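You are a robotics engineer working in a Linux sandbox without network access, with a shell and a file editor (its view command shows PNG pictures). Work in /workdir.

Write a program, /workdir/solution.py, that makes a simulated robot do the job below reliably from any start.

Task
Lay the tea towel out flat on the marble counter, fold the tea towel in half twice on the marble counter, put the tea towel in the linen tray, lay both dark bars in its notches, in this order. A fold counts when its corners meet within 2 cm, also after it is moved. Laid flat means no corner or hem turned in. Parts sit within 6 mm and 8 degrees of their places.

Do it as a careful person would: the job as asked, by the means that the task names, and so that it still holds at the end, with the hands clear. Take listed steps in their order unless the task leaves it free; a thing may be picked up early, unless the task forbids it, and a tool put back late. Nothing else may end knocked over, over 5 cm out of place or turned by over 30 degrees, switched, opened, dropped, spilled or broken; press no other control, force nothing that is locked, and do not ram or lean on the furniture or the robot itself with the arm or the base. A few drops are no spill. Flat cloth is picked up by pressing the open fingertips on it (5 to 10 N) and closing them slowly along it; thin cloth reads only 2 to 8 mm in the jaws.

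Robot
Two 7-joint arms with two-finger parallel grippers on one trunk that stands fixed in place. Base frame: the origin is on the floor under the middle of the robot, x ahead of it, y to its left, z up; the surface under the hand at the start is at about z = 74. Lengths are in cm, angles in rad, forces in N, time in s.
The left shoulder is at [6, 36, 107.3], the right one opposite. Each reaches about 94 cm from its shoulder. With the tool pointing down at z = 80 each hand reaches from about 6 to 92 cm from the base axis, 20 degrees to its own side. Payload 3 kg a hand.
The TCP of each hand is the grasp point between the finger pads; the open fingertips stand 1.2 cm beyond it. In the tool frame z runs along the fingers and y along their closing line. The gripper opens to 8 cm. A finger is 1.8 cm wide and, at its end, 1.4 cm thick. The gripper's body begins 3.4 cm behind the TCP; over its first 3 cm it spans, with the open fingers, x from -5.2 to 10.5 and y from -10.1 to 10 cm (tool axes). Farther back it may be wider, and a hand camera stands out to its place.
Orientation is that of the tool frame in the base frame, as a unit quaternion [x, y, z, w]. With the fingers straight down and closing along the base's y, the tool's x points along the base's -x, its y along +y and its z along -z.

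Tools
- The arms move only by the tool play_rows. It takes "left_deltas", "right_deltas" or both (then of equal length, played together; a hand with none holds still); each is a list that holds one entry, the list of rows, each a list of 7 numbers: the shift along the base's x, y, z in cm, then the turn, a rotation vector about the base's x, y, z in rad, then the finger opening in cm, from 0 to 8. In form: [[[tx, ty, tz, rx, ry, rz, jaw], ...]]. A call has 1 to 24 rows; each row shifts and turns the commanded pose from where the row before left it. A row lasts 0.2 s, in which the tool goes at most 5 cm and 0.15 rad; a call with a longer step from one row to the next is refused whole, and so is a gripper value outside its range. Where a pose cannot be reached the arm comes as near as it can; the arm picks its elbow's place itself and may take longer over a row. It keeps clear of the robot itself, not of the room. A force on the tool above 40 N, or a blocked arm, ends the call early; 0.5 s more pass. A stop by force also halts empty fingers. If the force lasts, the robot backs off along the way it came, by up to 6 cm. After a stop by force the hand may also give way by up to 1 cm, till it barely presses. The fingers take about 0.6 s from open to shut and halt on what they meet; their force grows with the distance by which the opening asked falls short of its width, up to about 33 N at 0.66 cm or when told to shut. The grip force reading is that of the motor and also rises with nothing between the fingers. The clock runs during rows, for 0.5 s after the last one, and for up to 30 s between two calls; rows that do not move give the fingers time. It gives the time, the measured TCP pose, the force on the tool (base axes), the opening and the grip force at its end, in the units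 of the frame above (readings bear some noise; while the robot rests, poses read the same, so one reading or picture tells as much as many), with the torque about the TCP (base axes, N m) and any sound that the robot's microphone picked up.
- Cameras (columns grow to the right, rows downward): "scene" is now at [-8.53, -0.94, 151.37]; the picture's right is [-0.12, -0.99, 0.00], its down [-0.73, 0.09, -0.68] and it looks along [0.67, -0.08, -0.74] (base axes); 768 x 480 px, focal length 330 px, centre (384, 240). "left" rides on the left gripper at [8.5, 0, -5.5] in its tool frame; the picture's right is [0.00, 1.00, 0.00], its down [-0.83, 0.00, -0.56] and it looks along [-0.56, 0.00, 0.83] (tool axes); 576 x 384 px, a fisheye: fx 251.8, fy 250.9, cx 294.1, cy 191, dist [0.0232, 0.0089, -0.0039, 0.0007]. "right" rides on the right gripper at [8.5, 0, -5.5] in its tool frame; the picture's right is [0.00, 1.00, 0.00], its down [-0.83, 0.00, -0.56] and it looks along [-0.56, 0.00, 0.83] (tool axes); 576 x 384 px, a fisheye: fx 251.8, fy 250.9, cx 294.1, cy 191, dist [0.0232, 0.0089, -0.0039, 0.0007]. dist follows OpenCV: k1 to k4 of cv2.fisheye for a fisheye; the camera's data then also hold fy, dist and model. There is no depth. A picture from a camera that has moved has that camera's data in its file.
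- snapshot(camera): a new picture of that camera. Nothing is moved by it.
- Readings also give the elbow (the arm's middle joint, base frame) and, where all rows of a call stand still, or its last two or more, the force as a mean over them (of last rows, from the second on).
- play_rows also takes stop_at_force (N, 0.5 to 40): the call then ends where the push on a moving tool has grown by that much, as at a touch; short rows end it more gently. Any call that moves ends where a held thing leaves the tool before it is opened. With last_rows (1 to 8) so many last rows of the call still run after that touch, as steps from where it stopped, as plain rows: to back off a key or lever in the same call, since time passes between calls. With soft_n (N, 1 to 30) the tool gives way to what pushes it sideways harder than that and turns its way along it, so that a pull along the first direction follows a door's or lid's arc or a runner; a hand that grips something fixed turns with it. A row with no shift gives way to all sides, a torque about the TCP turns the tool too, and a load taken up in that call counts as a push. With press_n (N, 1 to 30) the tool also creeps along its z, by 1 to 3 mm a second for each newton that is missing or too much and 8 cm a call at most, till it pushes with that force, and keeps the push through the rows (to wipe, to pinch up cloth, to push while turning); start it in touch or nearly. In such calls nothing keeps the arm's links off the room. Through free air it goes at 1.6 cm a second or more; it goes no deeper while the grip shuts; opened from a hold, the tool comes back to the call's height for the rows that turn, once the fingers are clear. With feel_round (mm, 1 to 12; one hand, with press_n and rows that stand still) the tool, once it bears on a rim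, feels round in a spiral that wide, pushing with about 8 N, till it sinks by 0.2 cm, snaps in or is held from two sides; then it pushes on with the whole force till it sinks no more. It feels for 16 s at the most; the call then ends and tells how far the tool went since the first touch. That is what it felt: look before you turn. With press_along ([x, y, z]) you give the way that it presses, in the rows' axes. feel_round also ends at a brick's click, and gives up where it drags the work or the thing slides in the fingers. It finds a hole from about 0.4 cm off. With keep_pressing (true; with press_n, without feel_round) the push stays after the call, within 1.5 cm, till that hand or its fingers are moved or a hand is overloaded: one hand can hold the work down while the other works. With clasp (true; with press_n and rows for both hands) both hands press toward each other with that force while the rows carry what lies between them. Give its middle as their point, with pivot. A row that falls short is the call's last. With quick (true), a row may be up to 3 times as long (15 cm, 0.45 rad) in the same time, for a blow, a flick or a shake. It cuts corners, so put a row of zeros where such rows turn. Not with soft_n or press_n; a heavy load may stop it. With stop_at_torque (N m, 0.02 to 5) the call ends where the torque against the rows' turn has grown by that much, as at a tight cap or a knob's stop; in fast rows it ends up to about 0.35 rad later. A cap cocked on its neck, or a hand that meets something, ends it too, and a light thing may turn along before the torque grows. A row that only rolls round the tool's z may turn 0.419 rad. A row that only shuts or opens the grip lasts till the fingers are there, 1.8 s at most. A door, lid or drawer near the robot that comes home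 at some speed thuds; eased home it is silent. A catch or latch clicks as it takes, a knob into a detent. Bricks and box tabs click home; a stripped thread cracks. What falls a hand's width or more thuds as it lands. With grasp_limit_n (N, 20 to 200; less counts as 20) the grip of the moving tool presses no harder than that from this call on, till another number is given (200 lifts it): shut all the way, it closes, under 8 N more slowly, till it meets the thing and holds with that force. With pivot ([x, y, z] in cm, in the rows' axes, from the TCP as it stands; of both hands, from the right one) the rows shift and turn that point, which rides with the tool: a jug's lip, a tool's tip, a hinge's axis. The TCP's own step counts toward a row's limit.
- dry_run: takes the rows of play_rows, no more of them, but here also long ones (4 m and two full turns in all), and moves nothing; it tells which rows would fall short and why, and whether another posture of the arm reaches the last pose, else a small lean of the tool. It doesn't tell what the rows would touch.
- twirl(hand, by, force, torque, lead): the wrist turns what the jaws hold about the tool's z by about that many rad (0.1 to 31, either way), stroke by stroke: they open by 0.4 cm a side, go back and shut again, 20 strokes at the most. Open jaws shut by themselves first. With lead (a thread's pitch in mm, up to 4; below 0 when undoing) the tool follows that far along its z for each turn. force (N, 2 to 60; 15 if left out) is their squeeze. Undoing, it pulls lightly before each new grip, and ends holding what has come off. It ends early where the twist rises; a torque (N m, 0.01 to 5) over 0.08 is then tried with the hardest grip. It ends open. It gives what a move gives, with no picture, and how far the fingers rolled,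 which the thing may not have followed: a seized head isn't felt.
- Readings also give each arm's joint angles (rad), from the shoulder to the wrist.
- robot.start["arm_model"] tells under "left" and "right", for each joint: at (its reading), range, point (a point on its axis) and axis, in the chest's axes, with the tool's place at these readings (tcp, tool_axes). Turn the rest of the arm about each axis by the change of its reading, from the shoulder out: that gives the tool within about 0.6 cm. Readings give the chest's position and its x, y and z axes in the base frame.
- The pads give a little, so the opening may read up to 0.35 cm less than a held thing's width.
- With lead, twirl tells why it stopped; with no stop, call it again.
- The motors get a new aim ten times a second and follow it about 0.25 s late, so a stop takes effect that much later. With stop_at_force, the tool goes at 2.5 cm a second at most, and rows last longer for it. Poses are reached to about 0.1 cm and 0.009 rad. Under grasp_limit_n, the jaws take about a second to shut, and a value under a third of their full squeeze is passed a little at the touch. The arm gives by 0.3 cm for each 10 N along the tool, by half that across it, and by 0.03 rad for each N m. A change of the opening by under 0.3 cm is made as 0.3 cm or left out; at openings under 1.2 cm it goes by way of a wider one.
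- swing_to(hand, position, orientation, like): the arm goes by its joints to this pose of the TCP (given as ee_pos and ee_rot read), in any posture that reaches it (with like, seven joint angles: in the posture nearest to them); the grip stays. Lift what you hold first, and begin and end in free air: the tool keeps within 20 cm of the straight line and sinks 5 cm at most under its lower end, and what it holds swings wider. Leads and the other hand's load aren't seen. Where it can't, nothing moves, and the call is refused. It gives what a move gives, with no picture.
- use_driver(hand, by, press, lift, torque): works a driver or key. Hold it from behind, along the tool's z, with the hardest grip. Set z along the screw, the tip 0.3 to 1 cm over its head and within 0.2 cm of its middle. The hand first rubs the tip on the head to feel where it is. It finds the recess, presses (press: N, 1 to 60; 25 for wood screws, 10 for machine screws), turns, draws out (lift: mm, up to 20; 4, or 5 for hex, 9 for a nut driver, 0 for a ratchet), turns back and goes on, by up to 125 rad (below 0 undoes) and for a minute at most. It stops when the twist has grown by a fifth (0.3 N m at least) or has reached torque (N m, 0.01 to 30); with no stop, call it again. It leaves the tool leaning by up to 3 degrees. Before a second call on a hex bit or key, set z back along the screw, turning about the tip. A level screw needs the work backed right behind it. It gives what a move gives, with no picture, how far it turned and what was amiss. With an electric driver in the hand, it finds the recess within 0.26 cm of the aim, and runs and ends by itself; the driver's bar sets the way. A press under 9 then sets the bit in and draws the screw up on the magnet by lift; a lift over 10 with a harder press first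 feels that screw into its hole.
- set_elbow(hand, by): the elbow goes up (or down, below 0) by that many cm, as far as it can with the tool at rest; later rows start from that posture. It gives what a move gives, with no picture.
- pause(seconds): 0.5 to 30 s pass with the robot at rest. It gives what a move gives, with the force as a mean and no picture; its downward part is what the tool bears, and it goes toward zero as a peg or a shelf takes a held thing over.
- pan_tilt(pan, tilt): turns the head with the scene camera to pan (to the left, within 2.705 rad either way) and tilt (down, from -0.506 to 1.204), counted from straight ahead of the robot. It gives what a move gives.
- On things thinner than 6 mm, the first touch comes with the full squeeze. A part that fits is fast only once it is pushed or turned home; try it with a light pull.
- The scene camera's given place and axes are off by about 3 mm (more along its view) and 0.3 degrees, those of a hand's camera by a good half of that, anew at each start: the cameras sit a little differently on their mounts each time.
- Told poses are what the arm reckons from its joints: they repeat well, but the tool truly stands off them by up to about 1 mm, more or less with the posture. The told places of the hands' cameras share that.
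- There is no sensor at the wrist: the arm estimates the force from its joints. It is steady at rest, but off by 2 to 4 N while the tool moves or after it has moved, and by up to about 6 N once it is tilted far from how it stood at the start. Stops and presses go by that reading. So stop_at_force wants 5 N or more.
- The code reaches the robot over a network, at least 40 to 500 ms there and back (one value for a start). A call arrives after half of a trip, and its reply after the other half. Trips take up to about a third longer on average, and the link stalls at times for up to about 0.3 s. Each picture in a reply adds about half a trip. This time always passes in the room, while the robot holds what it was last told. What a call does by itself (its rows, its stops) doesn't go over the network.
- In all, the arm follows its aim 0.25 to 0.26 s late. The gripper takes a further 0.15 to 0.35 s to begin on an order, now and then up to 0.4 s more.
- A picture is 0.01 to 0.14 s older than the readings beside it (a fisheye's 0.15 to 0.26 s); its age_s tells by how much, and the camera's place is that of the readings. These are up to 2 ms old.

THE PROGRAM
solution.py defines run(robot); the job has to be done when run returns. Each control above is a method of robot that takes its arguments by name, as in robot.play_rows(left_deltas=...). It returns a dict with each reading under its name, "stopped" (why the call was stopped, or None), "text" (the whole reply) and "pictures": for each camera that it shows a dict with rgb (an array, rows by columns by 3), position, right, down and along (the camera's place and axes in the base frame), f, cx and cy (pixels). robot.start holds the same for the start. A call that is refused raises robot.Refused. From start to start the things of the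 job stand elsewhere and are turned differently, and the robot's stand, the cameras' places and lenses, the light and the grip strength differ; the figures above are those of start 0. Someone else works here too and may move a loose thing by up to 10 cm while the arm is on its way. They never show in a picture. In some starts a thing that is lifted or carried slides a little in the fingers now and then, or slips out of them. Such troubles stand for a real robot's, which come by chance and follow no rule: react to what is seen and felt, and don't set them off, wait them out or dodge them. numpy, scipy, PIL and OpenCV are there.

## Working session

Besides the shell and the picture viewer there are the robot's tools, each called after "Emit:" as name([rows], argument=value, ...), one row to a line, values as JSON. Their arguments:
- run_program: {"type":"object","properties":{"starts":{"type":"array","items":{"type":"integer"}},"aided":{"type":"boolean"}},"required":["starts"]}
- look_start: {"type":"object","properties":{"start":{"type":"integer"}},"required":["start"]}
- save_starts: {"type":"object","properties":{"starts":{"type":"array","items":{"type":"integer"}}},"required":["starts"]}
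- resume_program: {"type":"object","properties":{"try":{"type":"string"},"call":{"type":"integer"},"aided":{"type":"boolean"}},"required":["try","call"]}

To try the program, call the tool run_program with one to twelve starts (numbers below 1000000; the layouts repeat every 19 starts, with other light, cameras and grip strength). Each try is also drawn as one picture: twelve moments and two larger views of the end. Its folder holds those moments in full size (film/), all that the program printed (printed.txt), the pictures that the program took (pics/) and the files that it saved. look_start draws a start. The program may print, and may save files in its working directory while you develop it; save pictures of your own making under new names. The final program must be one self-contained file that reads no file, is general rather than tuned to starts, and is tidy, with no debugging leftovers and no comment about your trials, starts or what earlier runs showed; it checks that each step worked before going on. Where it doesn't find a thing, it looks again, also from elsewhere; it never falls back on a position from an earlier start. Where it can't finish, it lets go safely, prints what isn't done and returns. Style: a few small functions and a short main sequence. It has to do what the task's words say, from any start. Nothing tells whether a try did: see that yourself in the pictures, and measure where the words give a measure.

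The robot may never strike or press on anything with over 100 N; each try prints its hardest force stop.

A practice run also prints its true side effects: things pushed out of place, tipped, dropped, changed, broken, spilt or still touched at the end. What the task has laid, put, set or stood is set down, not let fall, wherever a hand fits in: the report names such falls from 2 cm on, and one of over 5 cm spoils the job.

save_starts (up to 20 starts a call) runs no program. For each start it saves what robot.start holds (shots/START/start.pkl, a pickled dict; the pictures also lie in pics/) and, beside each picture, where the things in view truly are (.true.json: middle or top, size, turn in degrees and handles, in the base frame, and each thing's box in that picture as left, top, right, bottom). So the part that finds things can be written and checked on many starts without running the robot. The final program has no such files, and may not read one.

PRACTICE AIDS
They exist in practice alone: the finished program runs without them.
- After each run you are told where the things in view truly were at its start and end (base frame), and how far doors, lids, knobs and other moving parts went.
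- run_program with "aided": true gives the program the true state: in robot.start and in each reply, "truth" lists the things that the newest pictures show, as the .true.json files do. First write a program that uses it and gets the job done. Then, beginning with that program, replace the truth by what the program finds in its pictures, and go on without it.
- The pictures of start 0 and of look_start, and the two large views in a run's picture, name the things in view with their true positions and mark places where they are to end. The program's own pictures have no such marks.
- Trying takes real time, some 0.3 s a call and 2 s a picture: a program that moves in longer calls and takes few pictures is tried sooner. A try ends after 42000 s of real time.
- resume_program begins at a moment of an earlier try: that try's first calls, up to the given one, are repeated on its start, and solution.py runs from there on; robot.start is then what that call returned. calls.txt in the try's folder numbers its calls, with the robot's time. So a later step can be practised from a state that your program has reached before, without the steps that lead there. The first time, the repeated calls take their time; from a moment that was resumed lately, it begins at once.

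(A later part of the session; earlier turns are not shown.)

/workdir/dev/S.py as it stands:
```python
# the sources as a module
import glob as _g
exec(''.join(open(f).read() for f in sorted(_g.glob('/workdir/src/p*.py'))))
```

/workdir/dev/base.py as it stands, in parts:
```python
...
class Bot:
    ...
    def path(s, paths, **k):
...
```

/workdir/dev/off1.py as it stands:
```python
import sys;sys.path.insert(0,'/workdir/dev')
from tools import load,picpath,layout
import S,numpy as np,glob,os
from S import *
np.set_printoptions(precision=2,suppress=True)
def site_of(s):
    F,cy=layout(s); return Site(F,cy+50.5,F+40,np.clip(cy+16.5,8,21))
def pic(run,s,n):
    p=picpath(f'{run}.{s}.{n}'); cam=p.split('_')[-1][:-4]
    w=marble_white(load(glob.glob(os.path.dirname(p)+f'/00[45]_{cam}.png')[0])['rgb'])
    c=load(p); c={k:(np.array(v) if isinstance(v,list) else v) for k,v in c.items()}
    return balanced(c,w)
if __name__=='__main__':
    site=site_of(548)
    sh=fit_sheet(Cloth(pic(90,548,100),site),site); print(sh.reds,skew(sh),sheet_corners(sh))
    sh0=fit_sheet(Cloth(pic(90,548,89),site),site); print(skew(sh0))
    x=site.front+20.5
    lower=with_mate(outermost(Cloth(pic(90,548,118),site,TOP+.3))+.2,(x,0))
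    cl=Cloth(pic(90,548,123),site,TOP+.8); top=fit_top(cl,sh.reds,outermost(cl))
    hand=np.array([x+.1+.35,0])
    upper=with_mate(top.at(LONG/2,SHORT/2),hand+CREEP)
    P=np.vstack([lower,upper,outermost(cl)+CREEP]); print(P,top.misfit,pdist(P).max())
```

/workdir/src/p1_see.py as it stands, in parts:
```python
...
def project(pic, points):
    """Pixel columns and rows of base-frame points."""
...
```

View /workdir/runs/100_start605/film.png

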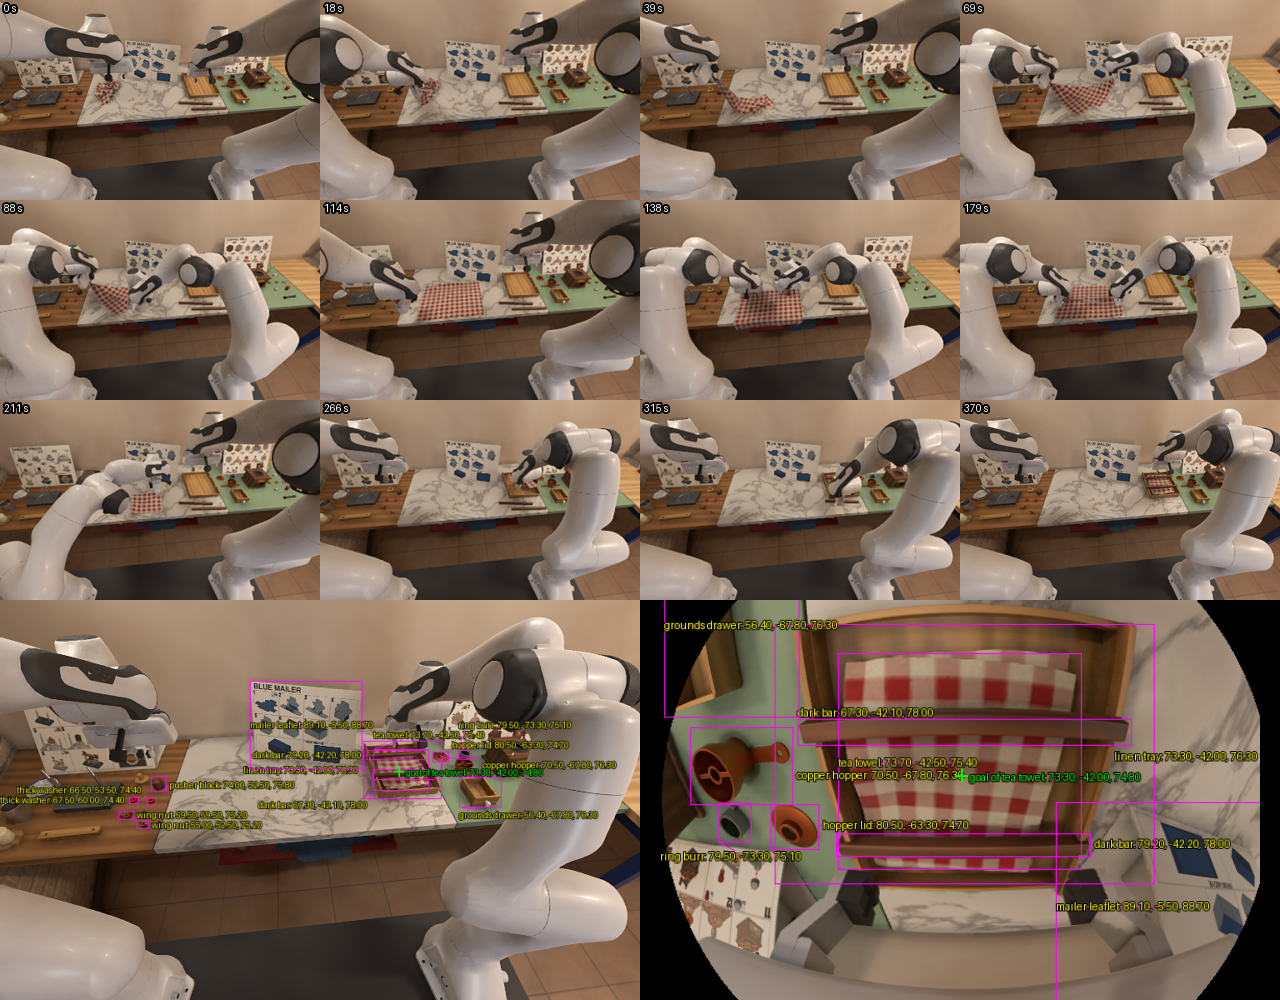

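View /workdir/runs/100_start598/film.png

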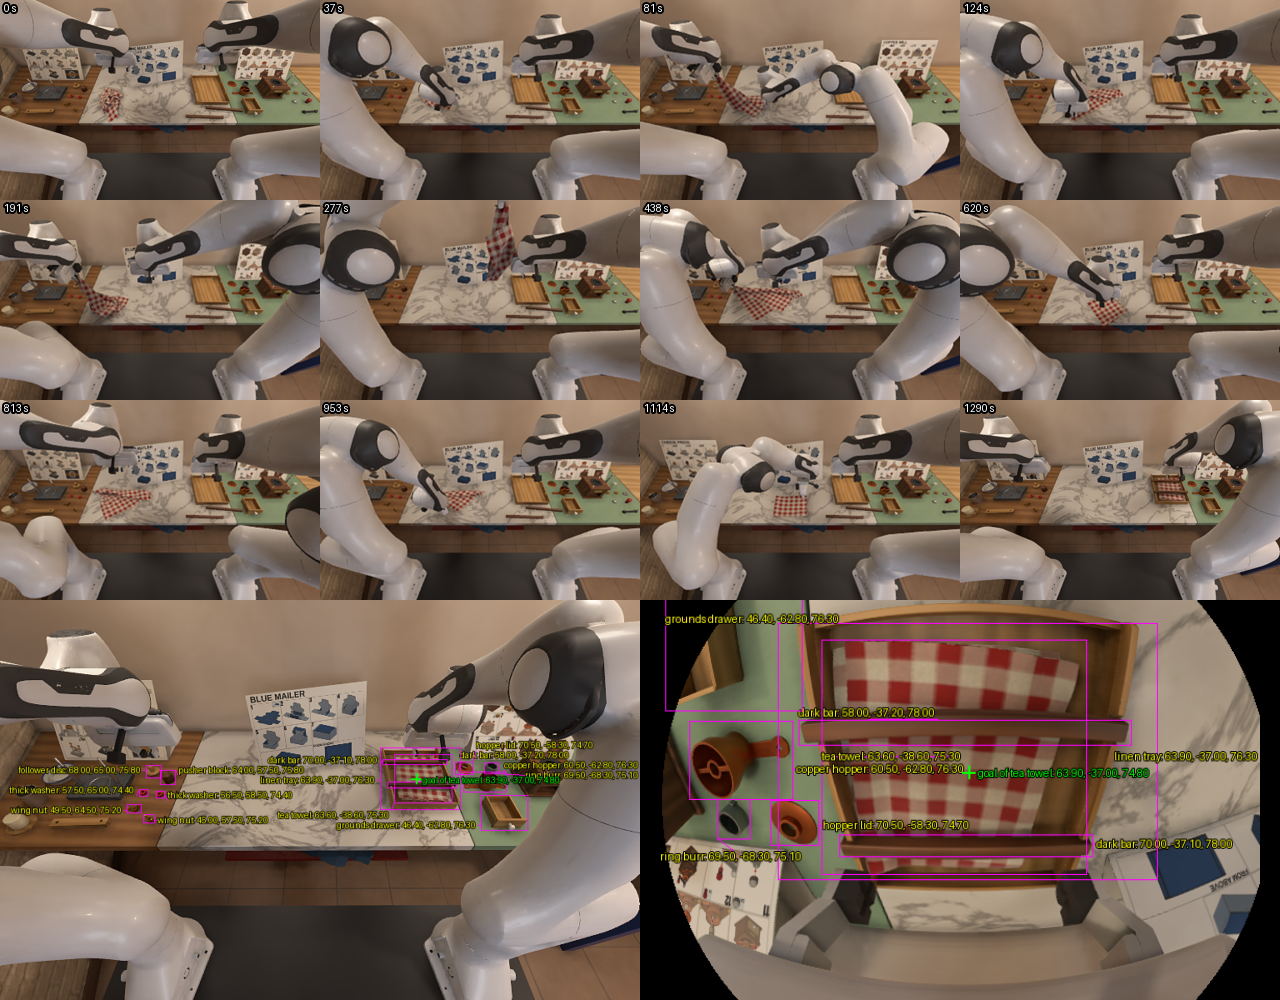

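View /workdir/runs/100_start603/film.png

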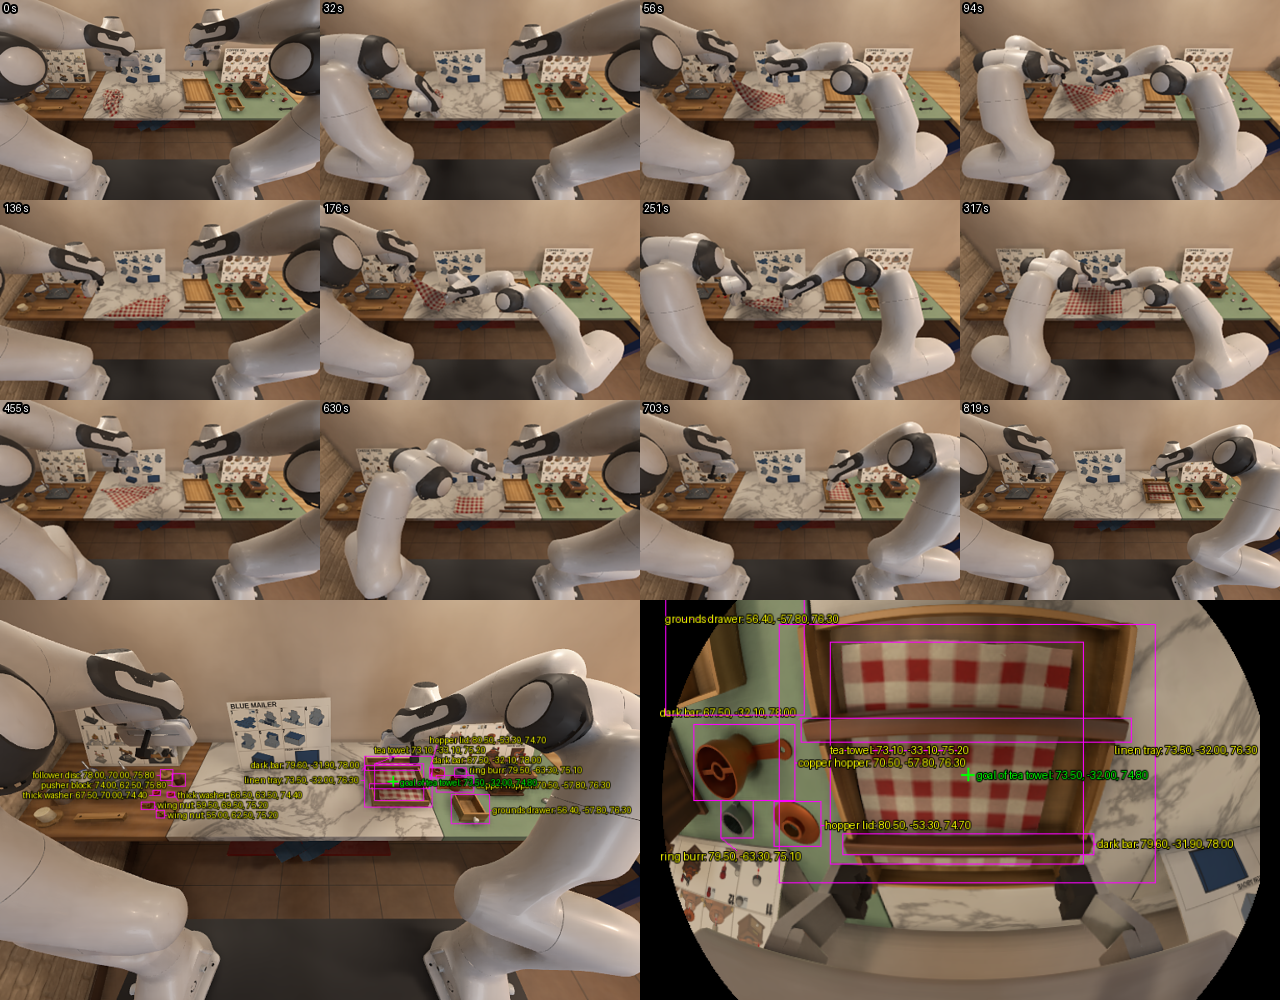

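```bash
cd /workdir && head -5 runs/100_start598/calls.txt; ls runs/100_start598; timeout 550 python dev/off8.py 100 605 598 594 595 597 599 600 601 602 603 604 606 2>&1 | cut -c1-200
```

```text
1 0.2 s snapshot
2 1.6 s play_rows
3 2.9 s pause
4 3.1 s snapshot
5 3.6 s snapshot
calls.txt
film
film.png
pics
printed.txt
solution.py
== 605
71 U 1.40 (1, 0) skew -1.79 lack 3.69 [-0.2  0.3 -0.6  0.2] [45.1 34.8 45.1 36. ] 0.36
90 U 0.59 (1, 0) skew -1.04 lack 2.94 [-0.2 -0.2 -0.1  0.4] [45.  35.4 45.  35.2] 0.15
100 U 0.62 (1, 0) skew 1.87 lack 0.03 [-0.2 -0.5 -0.2  0.4] [44.9 35.1 44.4 34.9] 0.14
    swing 123 misfit 0.045 gap 1.61 [[0.0, 0.0], [0.2, 0.0], [-0.3, 1.2], [0.7, 1.2], [-0.1, -0.3]]
== 598
63 x 78 x 116 x 165 x 218 U 0.87 (1, 1) skew -1.04 lack 1.04 [-0.3 -0.1 -0.9  0. ] [45.7 36.2 44.4 36. ] 0.23
228 U 0.97 (1, 1) skew -0.25 lack 0.25 [-0.6 -0.1 -0.9 -0.1] [45.9 36.2 44.9 36.7] 0.25
    swing 249 misfit 0.040 gap 1.80 [[0.0, 0.0], [-1.8, 0.0], [-1.4, 0.4], [-0.2, 0.4], [-0.8, -0.6]]
293 x 300 x 331 x 337 x 365 x 379 x 407 x 459 U 0.67 (0, 0) skew 0.28 lack -0.28 [-0.6 -0.3 -0.2 -0.2] [45.  36.1 44.9 36.3] 0.17
469 U 1.56 (0, 0) skew 0.03 lack -0.03 [ 0.3  0.5 -0.2 -0.1] [45.3 35.2 44.1 35. ] 0.4
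    swing 489 misfit 0.066 gap 1.29 [[0.0, 0.0], [-0.6, 0.0], [-0.4, -0.8], [-0.0, -0.8], [0.1, -1.1]]
== 594
72 U 0.66 (1, 0) skew -1.38 lack 3.28 [-0.2  0.2 -0.1  0.3] [45.5 34.9 44.9 35.4] 0.17
84 U 0.66 (1, 0) skew 1.72 lack 0.18 [-0.  -0.  -0.1  0.5] [44.5 34.5 44.4 35.1] 0.17
    swing 107 misfit 0.055 gap 1.37 [[0.0, 0.0], [1.0, 0.0], [0.3, -0.5], [0.9, -0.5], [0.6, -1.3]]
== 595
77 U 0.77 (1, 0) skew -0.71 lack 2.61 [-0.2 -0.3 -0.   0.3] [45.8 35.3 45.3 34.5] 0.2
88 U 0.81 (1, 0) skew 1.83 lack 0.07 [-0.1 -0.4  0.2  0.2] [45.3 34.7 44.9 35.1] 0.21
    swing 111 misfit 0.059 gap 0.80 [[0.0, 0.0], [-0.2, 0.0], [0.4, 0.4], [-0.4, 0.4], [0.1, -0.1]]
== 597
70 U 0.72 (1, 0) skew -0.96 lack 2.86 [-0.2 -0.   0.1  0.2] [45.7 34.5 44.7 35.4] 0.19
81 U 1.53 (1, 0) skew 1.74 lack 0.16 [-0.2 -0.1  0.2  0.4] [45.1 33.5 44.5 34.8] 0.21
    swing 104 misfit 0.042 gap 0.57 [[0.0, 0.0], [-0.2, 0.0], [-0.2, -0.1], [0.2, -0.1], [0.1, -0.5]]
== 599
73 U 0.80 (1, 0) skew -0.17 lack 2.07 [-0.1 -0.1  0.2 -0.4] [45.7 34.5 45.4 35. ] 0.21
84 U 0.77 (1, 0) skew 1.77 lack 0.13 [ 0.  -0.1  0.1 -0. ] [45.5 34.2 44.4 34.9] 0.19
    swing 108 misfit 0.055 gap 1.42 [[0.0, 0.0], [-0.2, 0.0], [0.4, 0.1], [-0.4, 0.1], [0.4, -1.1]]
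== 600
55 x 109 U 1.42 (1, 1) skew -0.12 lack 0.12 [ 0.1  0.1  0.5 -0.5] [45.5 35.  44.8 34.9] 0.37
127 U 1.28 (1, 1) skew -0.11 lack 0.11 [-0.   0.2  0.5 -0.5] [45.  34.9 44.6 35.6] 0.33
219 U 0.87 (1, 1) skew 0.14 lack -0.14 [-0.2 -0.1  0.3 -0.5] [45.6 34.9 45.  35.9] 0.23
    swing 240 misfit 0.041 gap 1.62 [[0.0, 0.0], [-0.2, 0.0], [-0.8, -0.9], [0.8, -0.9], [-0.2, -0.9]]
    swing 246 misfit 0.039 gap 0.96 [[0.0, 0.0], [-0.2, 0.0], [-0.6, -0.2], [0.4, -0.2], [-0.0, -0.3]]
== 601
78 U 0.93 (1, 0) skew -1.44 lack 3.34 [-0.1  0.4 -0.4  0.2] [45.2 34.8 45.4 34.9] 0.2
89 U 0.64 (1, 0) skew 1.51 lack 0.39 [-0.   0.3 -0.3  0.1] [44.9 34.5 44.7 35. ] 0.17
    swing 113 misfit 0.057 gap 1.58 [[0.0, 0.0], [-0.2, 0.0], [0.6, 1.2], [-0.6, 1.2], [0.1, -0.3]]
== 602
73 U 1.27 (1, 0) skew -2.24 lack 4.14 [-0.1  0.6 -0.6  0.6] [44.6 35.5 44.8 34.2] 0.33
91 U 0.87 (1, 0) skew -1.65 lack 3.55 [-0.3  0.1 -0.5  0.5] [45.5 35.8 44.3 35. ] 0.23
102 U 0.78 (1, 0) skew 1.77 lack 0.13 [-0.3 -0.2 -0.5  0.2] [44.7 35.3 44.2 34.9] 0.17
    swing 125 misfit 0.047 gap 2.20 [[0.0, 0.0], [2.2, 0.0], [0.8, -0.0], [1.6, -0.0], [1.0, -1.5]]
135 x 154 U 1.78 (1, 0) skew -0.28 lack 2.18 [-0.8 -1.1 -0.4  0.2] [47.  36.4 45.1 35. ] 0.46
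171 U 0.78 (1, 0) skew -0.50 lack 2.40 [-0.3 -0.1 -0.5  0.1] [45.8 35.9 44.2 35.8] 0.18
181 U 0.68 (1, 0) skew 1.66 lack 0.24 [-0.3 -0.2 -0.4  0.1] [44.6 35.1 44.5 35.1] 0.18
    swing 202 misfit 0.043 gap 1.73 [[0.0, 0.0], [1.2, 0.0], [-0.1, -0.8], [1.5, -0.8], [0.3, -1.5]]
== 603
80 x 84 x 117 x 158 U 6.13 (1, 0) skew -2.69 lack 4.59 [-2.2  1.9  0.2 -1.2] [46.7 28.9 46.  38.9] 0.43
175 U 4.55 (1, 1) skew 0.43 lack -0.43 [0.6 0.8 1.7 0.4] [46.5 30.5 44.7 33.3] 0.48
192 U 4.83 (1, 1) skew 0.03 lack -0.03 [0.4 0.8 1.7 0.6] [46.6 30.2 44.1 33.6] 0.49
231 x 277 U 0.66 (1, 1) skew -0.73 lack 0.73 [-0.2 -0.  -0.7 -0.2] [45.6 35.8 45.7 34.6] 0.17
288 U 0.69 (1, 1) skew 0.09 lack -0.09 [-0.   0.  -0.7 -0.2] [45.8 35.5 45.9 34.6] 0.18
    swing 308 misfit 0.039 gap 2.00 [[0.0, 0.0], [0.2, 0.0], [-0.8, -1.0], [1.2, -1.0], [-0.3, -0.7]]
== 604
71 U 1.00 (1, 0) skew -1.54 lack 3.44 [ 0.   0.1 -0.5  0.5] [45.2 34.9 45.  34. ] 0.15
82 U 0.79 (1, 0) skew 1.89 lack 0.01 [-0.1 -0.2 -0.4  0.4] [44.5 34.7 44.2 34.3] 0.15
    swing 106 misfit 0.052 gap 1.30 [[0.0, 0.0], [0.2, 0.0], [0.1, -0.8], [0.3, -0.8], [0.4, -1.3]]
== 606
81 U 1.35 (1, 0) skew -1.81 lack 3.71 [-0.7  0.8 -0.   0.3] [44.1 34.5 45.1 35.6] 0.35
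99 U 0.62 (1, 0) skew -1.14 lack 3.04 [-0.9 -0.3 -0.1  0. ] [44.8 35.7 45.1 36.1] 0.16
110 U 0.95 (1, 0) skew 1.60 lack 0.30 [-0.6 -0.1 -0.1  0.1] [44.8 34.7 44.1 35.4] 0.16
    swing 133 misfit 0.045 gap 1.48 [[0.0, 0.0], [1.4, 0.0], [0.6, 0.3], [1.0, 0.3], [0.3, -1.1]]
```

```bash
cd /workdir && cat > dev/flat100.py <<'E'
import sys;sys.path.insert(0,'/workdir/dev')
from off1 import *
L=[(594,84),(595,88),(597,81),(598,459),(598,469),(599,84),(600,219),(601,89),(602,181),(603,288),(604,82),(605,100),(606,110),(597,70),(600,127)]
T=[]
for s,n in L:
    site=site_of(s); p=pic(100,s,n)
    x,y=np.meshgrid(site.front+45-np.arange(0,50,1/6),site.lane+28-np.arange(0,56,1/6),indexing='ij')
    u,v=project(p,np.stack([x,y,np.full_like(x,74.1)],-1))
    im=cv2.remap(np.ascontiguousarray(p['rgb']),u.astype('f'),v.astype('f'),cv2.INTER_CUBIC)
    cv2.putText(im,f'{s}/{n}',(4,16),0,.55,(0,0,255),2); T.append(im)
T.append(T[0]*0)
M=np.vstack([np.hstack(T[i:i+4]) for i in range(0,16,4)])
cv2.imwrite('flat100.png',M[...,::-1])
E
python dev/flat100.py
```

```text
(no output)
```

View /workdir/flat100.png

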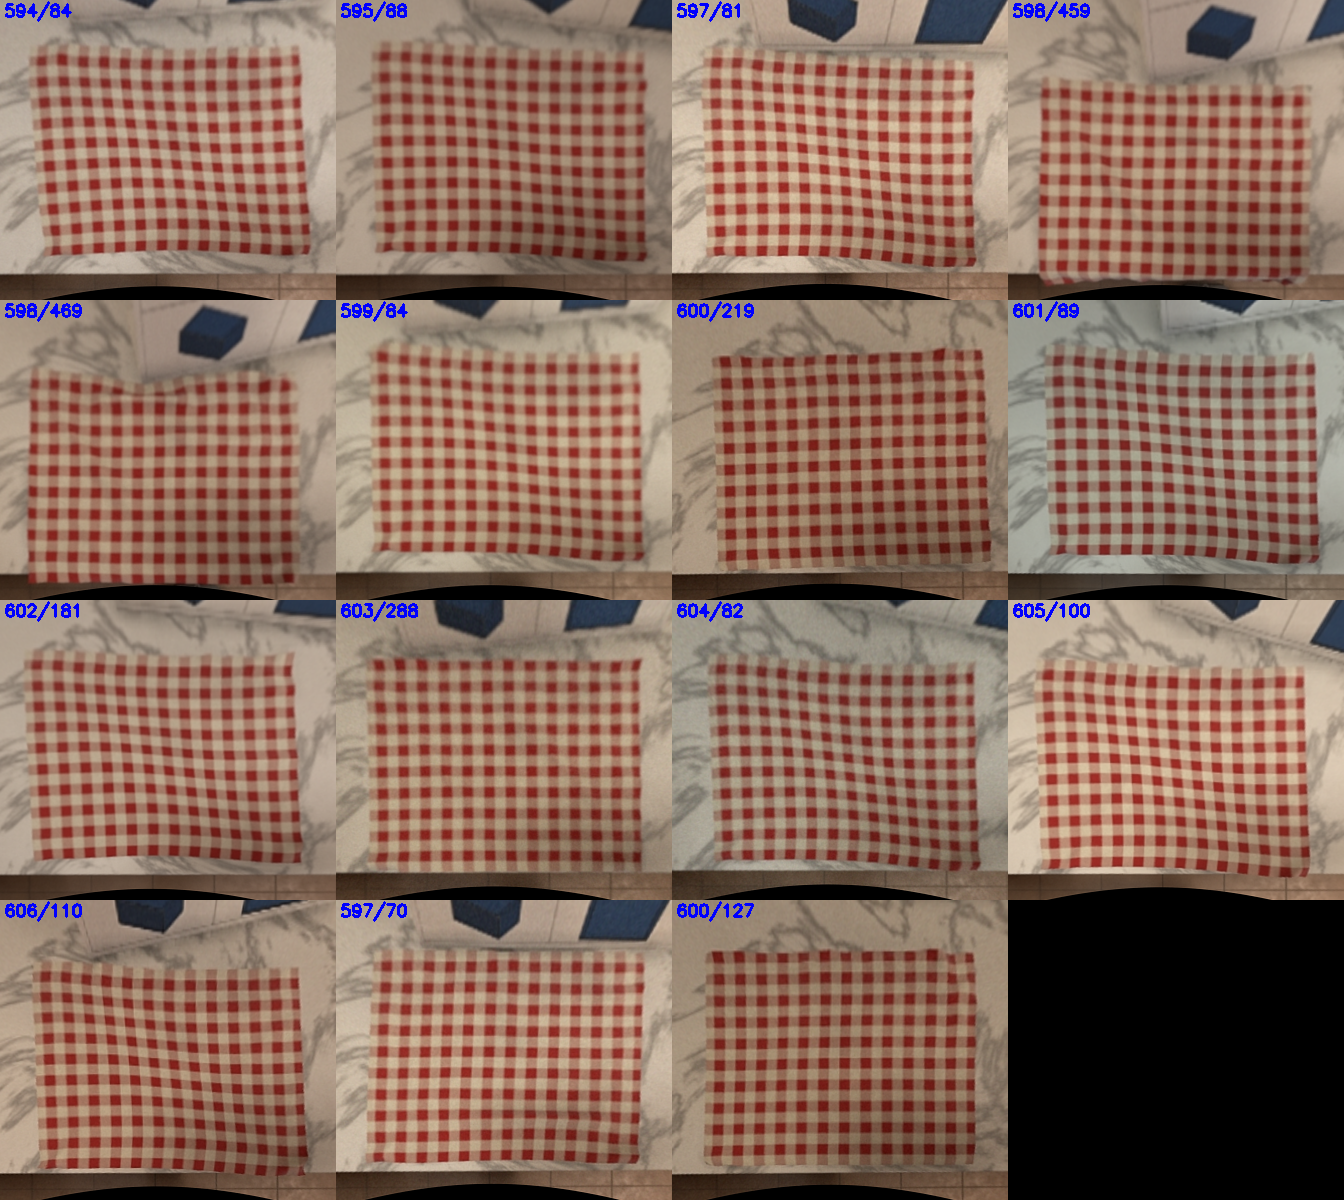

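```bash
cd /workdir && (timeout 280 python dev/off8.py 98 583 584 585 586 587 588 > /tmp/a.txt 2>&1 & timeout 280 python dev/off8.py 98 589 590 591 592 593 596 > /tmp/b.txt 2>&1; wait); cat /tmp/a.txt /tmp/b.txt | grep -E "==|swing" | cut -c1-160; python dev/m98.py; cat dev/swq.py; cat dev/regq.py; ls dev/m*.py; ls keep | cut -c1-3 | uniq | tr '\n' ' '
```

```text
== 583
    swing 117 misfit 0.050 gap 1.29 [[0.0, 0.0], [-0.2, 0.0], [0.5, -0.5], [-0.5, -0.5], [0.6, -1.1]]
== 584
    swing 114 misfit 0.057 gap 2.12 [[0.0, 0.0], [1.0, 0.0], [-0.5, 0.2], [1.7, 0.2], [-0.3, -0.5]]
== 585
    swing 127 misfit 0.047 gap 1.52 [[0.0, 0.0], [-0.6, 0.0], [-0.0, -0.1], [-0.4, -0.1], [0.3, -1.3]]
== 586
    swing 107 misfit 0.045 gap 1.49 [[0.0, 0.0], [0.6, 0.0], [0.2, -0.2], [0.6, -0.2], [0.4, -1.5]]
== 587
    swing 131 misfit 0.046 gap 1.49 [[0.0, 0.0], [0.2, 0.0], [0.1, -0.3], [0.3, -0.3], [0.3, -1.5]]
== 588
    swing 107 misfit 0.057 gap 1.47 [[0.0, 0.0], [1.4, 0.0], [0.3, -0.6], [1.3, -0.6], [0.4, -0.7]]
== 589
    swing 103 misfit 0.050 gap 1.38 [[0.0, 0.0], [0.6, 0.0], [0.6, 0.5], [0.2, 0.5], [0.6, -0.9]]
== 590
== 591
    swing 109 misfit 0.056 gap 1.41 [[0.0, 0.0], [0.2, 0.0], [0.3, 0.7], [0.1, 0.7], [0.3, -0.7]]
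== 592
    swing 142 misfit 0.042 gap 1.61 [[0.0, 0.0], [0.1, 0.0], [-0.6, -1.4], [0.9, -1.4], [-0.1, -1.1]]
    swing 148 misfit 0.041 gap 1.02 [[0.0, 0.0], [0.1, 0.0], [-0.5, 0.4], [0.6, 0.4], [-0.3, -0.1]]
== 593
    swing 106 misfit 0.047 gap 1.64 [[0.0, 0.0], [0.6, 0.0], [0.3, 0.5], [0.6, 0.5], [0.2, -1.1]]
== 596
    swing 134 misfit 0.046 gap 1.19 [[0.0, 0.0], [1.1, 0.0], [0.2, 0.1], [1.1, 0.1], [0.4, -0.9]]
583 2D 1.25 3D 1.26 bars [0.1  0.14]
584 2D 1.58 3D 2.05 bars [0.1 0.1]
585 2D 1.71 3D 1.78 bars [0.  0.1]
586 2D 1.68 3D 1.72 bars [0.1 0.1]
587 2D 1.36 3D 1.75 bars [0.14 0.14]
588 2D 0.72 3D 1.17 bars [0.1 0. ]
589 2D 1.53 3D 1.61 bars [0.2  0.14]
590 2D 0.41 3D 0.99 bars [0.41 0.22]
591 2D 1.61 3D 1.68 bars [0.14 0.1 ]
592 2D 1.22 3D 1.30 bars [0.   0.14]
593 2D 1.51 3D 1.54 bars [0.1 0.1]
596 2D 1.22 3D 1.40 bars [0.1 0.1]
import sys,glob,re,numpy as np
sp=lambda T,n=3:np.linalg.norm((T[:,None]-T)[...,:n],axis=2).max()
for run in sys.argv[1:]:
  for d in sorted(glob.glob(f'runs/{int(run):03d}_start*')):
    print(d[5:]); t=''; hm={}; sk=''; ft=''
    for l in open(d+'/log.txt'):
        w=l.split()
        if l[0].isdigit() and w[1]!='[0]': t=w[1]
        if l.startswith('**'): print('  ',t,l.strip()[:150])
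        if l.startswith('   fit_sheet'): sk='U %s skew %s'%(w[2],w[4])
        if l.startswith('   flat'): S=np.array(eval(w[1]))
        if l.startswith('   hem_middle'): hm[int(w[1])]=eval(w[2])
        if l.startswith('   fit_top'): print('        fit',w[1],end='')
        if l.startswith('   gap'): print(' GAP',w[1])
        if l.startswith('   peek'):
            P=np.array(eval(w[2]))
            if w[1]=='strip': print('  ',t,sk,'aim L %+.2f R %+.2f'%(hm[1][0]-S[2:,0].mean(),hm[-1][0]-S[:2,0].mean()),' L',(P[3]-P[2]).round(1)[:2],'R',(P[0]-P[1]).round(1)[:2]); continue
            print('     %-6s split %+.1f,%+.1f mid %+.1f,%+.1f low %+.1f,%+.1f z %s  %.1f/%.1f'%(w[1],*(P[2]-P[3])[:2],*(P[2:].mean(0)-P[:2].mean(0))[:2],*(P[0]-P[1])[:2],(P[:,2]-74).round(1),sp(P,2),sp(P)),end='\n' if w[1]=='tray' else '')
import sys,glob,re,numpy as np
sp=lambda T,n=3:np.linalg.norm((T[:,None]-T)[...,:n],axis=2).max()
N=np.linalg.norm; rows=[]
for run in sys.argv[1:]:
  for d in sorted(glob.glob(f'runs/{int(run):03d}_start*')):
    for l in open(d+'/log.txt'):
        w=l.split()
        if l.startswith('   fit_sheet'): sk=float(w[4])
        if l.startswith('   flat'): S=np.array(eval(w[1])); face=''.join(w[2:])
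        if l.startswith('   peek'):
            P=np.array(eval(w[2]))
            if w[1]=='strip': ST=P
            if w[1]=='swing': SW=P
            if w[1]=='tray' and sp(P)<3.2:
                true=(N((S[1]-S[3])[:2])-N((S[2]-S[0])[:2]))*57/90
                r=[sk,true,*(ST[3]-ST[2])[:2],*(ST[0]-ST[1])[:2],*(SW[3]-SW[2])[:2],*(SW[0]-SW[1])[:2],*(SW[2]-SW[1])[:2],*(P[3]-P[2])[:2],*(P[0]-P[1])[:2],*(P[2]-P[1])[:2],P[3,2]-P[0,2],sp(P,2),sp(P)]
                print(d[5:].replace('_start','.'),face,' '.join(('| ' if i%2==0 else '')+'%4.1f'%x for i,x in enumerate(r)))
                if face in('(1,0)','(0,1)'): rows.append(r)
r=np.array(rows); print('skew true | strip fl-nl | fr-nr | swing fl-nl | fr-nr | nl-nr | tray fl-nl | fr-nr | nl-nr | z 2D 3D')
for f in (np.mean,np.std): print(' '*13,' '.join(('| ' if i%2==0 else '')+'%4.1f'%x for i,x in enumerate(f(r,0))))
print(' '*13,' '.join(('| ' if i%2==0 else '')+'%4.1f'%x for i,x in enumerate(np.polyfit(r[:,0],r,1)[0])))
dev/m100.py
dev/m1q.py
dev/m98.py
dev/mate2.py
dev/mateq.py
044 045 046 047 050 052 053 054 056 057 058 059 061 062 063 064 065 066 067 068 069 070 071 072 073 074 075 076 077 078 081 082 083 084 086 088 089 090 091 092 093 095 096 097 098 100 
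```

```bash
cd /workdir && cat dev/g7.py; cat runs/099_start1088/printed.txt | cut -c1-220 | tail -40; cat dev/spy.py | head -120
```

```text
SKEW = ((2.7, 3.5)[START in (1083, 1087, 1089, 1096, 1098, 1100)], 0.4)
PATIENCE = 260
TRIES = 1
def trial(robot):
    arms = Arms(robot)
    site = survey(arms)
    sheet = spread(arms, site)
    fold_once(arms, site, sheet)
    fold_again(arms, site, sheet.reds, 9)
    put_in_tray(arms, site)
    check_stowed(arms, site)


# ---- dev wrapper
import builtins, os, sys, traceback, json
START = int(os.getcwd().split("start")[-1]) if "start" in os.getcwd() else 0
def log(*a):
    with open("log.txt", "a") as f: builtins.print(*a, file=f)
def print(*a):
    log("**", *a)
R = lambda v, n=1: str(np.round(np.asarray(v, float), n).tolist()).replace(", ", ",")
class Spy:
    def __init__(s, robot): s.r = robot; s.start = robot.start; s.Refused = robot.Refused; s.n = 0; s.seen = {}; s.truth = robot.start.get("truth")
    def __getattr__(s, name):
        def f(**k):
            r = getattr(s.r, name)(**k); s.n += 1
            who = ">".join(fr.name for fr in traceback.extract_stack()[:-1] if fr.filename == f.__code__.co_filename and fr.name not in ("run", "_run", "play", "trial", "stow_towel", "g", "pinch_corner", "<listcomp>", "<dictcomp>", "<module>"))
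            line = f"{s.n} [{r.get('t', 0):.0f}] {who}"
            if name == "snapshot": line += " " + k["camera"]
            else:
                for h in HANDS:
                    if h + "_deltas" in k: line += f" {h[0].upper()}{R(r[h + '_ee_pos'])} F{np.round(r[h + '_force']).astype(int).tolist()} o{r[h + '_opening']}".replace(", ", ",")
                for h in HANDS:
                    if h + "_deltas" in k or k.get("hand") == h: line += f" J{h[0]}{R(r[h + '_joint angles'])}"
                if r.get("stopped"): line += " STOP " + r["stopped"][:70]
                short = [x for x in r.get("text", "").split("\n") if " short" in x or "reach" in x]
                if short: line += " SHORT " + " ".join(short)[:400]
            s.truth = r.get("truth") or s.truth
            new = {}
            for t in r.get("truth") or []:
                if t["name"] == "tea towel": new["T"] = f"{t['own_corners']} {t['lies_open']} {t['top_z']}".replace(", ", ",")
                if t["name"] == "linen tray" and "centre" in t: new["Y"] = R(t["centre"] + [t["yaw"]])
                if t["name"] == "dark bar": new["B"] = (new.get("B", "") + " " + R(t["centre"] + [t["yaw"], t["tilt"]])).strip()
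            for key, v in new.items():
                if v != s.seen.get(key): line += f"\n      {key} " + v
                s.seen[key] = v
            log(line)
            return r
        return f
_find = find_corners
def find_corners(cloth, limit=0.2):
    cs = _find(cloth, 0.14)
    log("   corners", [(np.round(c.at, 1).tolist(), round(heading(c.long)), round(heading(c.short)), round(float(c.misfit), 3)) for c in cs[:6]])
    return [c for c in cs if c.misfit < limit]
def spied(name, show, only=lambda caller: True):
    inner = globals()[name]
    def g(*a, **k):
        r = inner(*a, **k)
        if only(sys._getframe(1).f_code.co_name): log("   " + name, show(r, *a))
        return r
    globals()[name] = g
P = lambda p: p and R(np.r_[p.at, p.angle], 2)
spied("in_order", lambda q, *a: f"{R(q)} sides {R(sides(q))}")
spied("find_boxes", lambda r, pic, c, box: f"{box.size} {box.bottom} " + " ".join(map(P, r)))
spied("fit_box", lambda r, *a: P(r), lambda caller: caller != "find_boxes")
spied("bar_shift", lambda r, *a: r and round(r, 2))
spied("lies_on_top", lambda r, *a: r)
spied("survey", lambda r, *a: R(r))
spied("fit_sheet", lambda r, *a: f"U {unevenness(a[0], r, a[1].front + .5, 0):.2f} skew {skew(r):.2f} std {r.misfit:.3f} flaw {r.flaw:.2f} tips {R(8.49 - np.linalg.norm(sheet_corners(r) - sheet_corners(r, 6), axis=1))} sides {R(sides(sheet_corners(r)))} quad {R(sheet_corners(r))}")
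_run = globals().get("run")
def run(robot):
    try: (globals().get("trial") or _run)(Spy(robot))
    except Exception:
        log("** " + traceback.format_exc()[-400:].replace("\n", " "))
spied("fit_pack", lambda r, *a: f"std {r.misfit:.3f} flaw {r.flaw:.2f}")
_fp = fit_pack
def fit_pack(cloth, quad):
    top = _fp(cloth, quad)
    log("   pack", R(top.at(LONG / 2, SHORT / 2) - quad[0]), R(top.at(LONG / 2, 0) - quad[1]))
    return top
def _truth(robot):
    return np.array([t for t in robot.truth if t["name"] == "tea towel"][0]["own_corners"])
_fo, _pd, _wm, _sc, _ft, _hm = fold_once, pdist, with_mate, see_corners, fit_top, hem_middle
def fold_once(arms, site, sheet):
    global ORDER, ROBOT
    ROBOT = arms.robot
    if ROBOT.truth:
        S = _truth(ROBOT); A, B = S[:, 0].argsort()[:2], S[:, 0].argsort()[2:]
        nl, nr = A[np.argsort(-S[A, 1])]; fl, fr = B[np.argsort(-S[B, 1])]; ORDER = [fr, nr, nl, fl]
        log("   flat", R(S[ORDER]), sheet.reds)
    return _fo(arms, site, sheet)
def see_corners(arms, site, z):
    c = _sc(arms, site, z)
    if ROBOT.truth: log("   peek", "strip" if z < TOP + .5 else "swing", R(_truth(ROBOT)[ORDER]), R(arms.at("left")), R(outermost(c), 2))
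    return c
def pdist(points):
    log("   gap", round(_pd(points).max(), 2), R(points, 2)); return _pd(points)
spied("with_mate", lambda r, *a: R(r, 2))
spied("fit_top", lambda r, *a: f"{r.misfit:.3f}")
spied("hem_middle", lambda r, sheet, side: f"{side} {R(r.at, 2)}", lambda c: True)
_cs = check_stowed
def check_stowed(arms, site):
    try: _cs(arms, site)
    finally:
        if ROBOT.truth: log("   peek tray", R(_truth(ROBOT)[ORDER]), "[0,0,0] [0,0]")
_pat = pat
def pat(arms, hand, quad, z):
    def say(w):
        if ROBOT.truth:
            T = _truth(ROBOT)[ORDER]; log("   pat", hand, w, R(T[:, 2] - z + .3), round(_pd(T[:, :2]).max(), 2), round(_pd(T).max(), 2), R(T[3, :2] - quad[0]))
    say("before"); _pat(arms, hand, quad, z); say("after")
```

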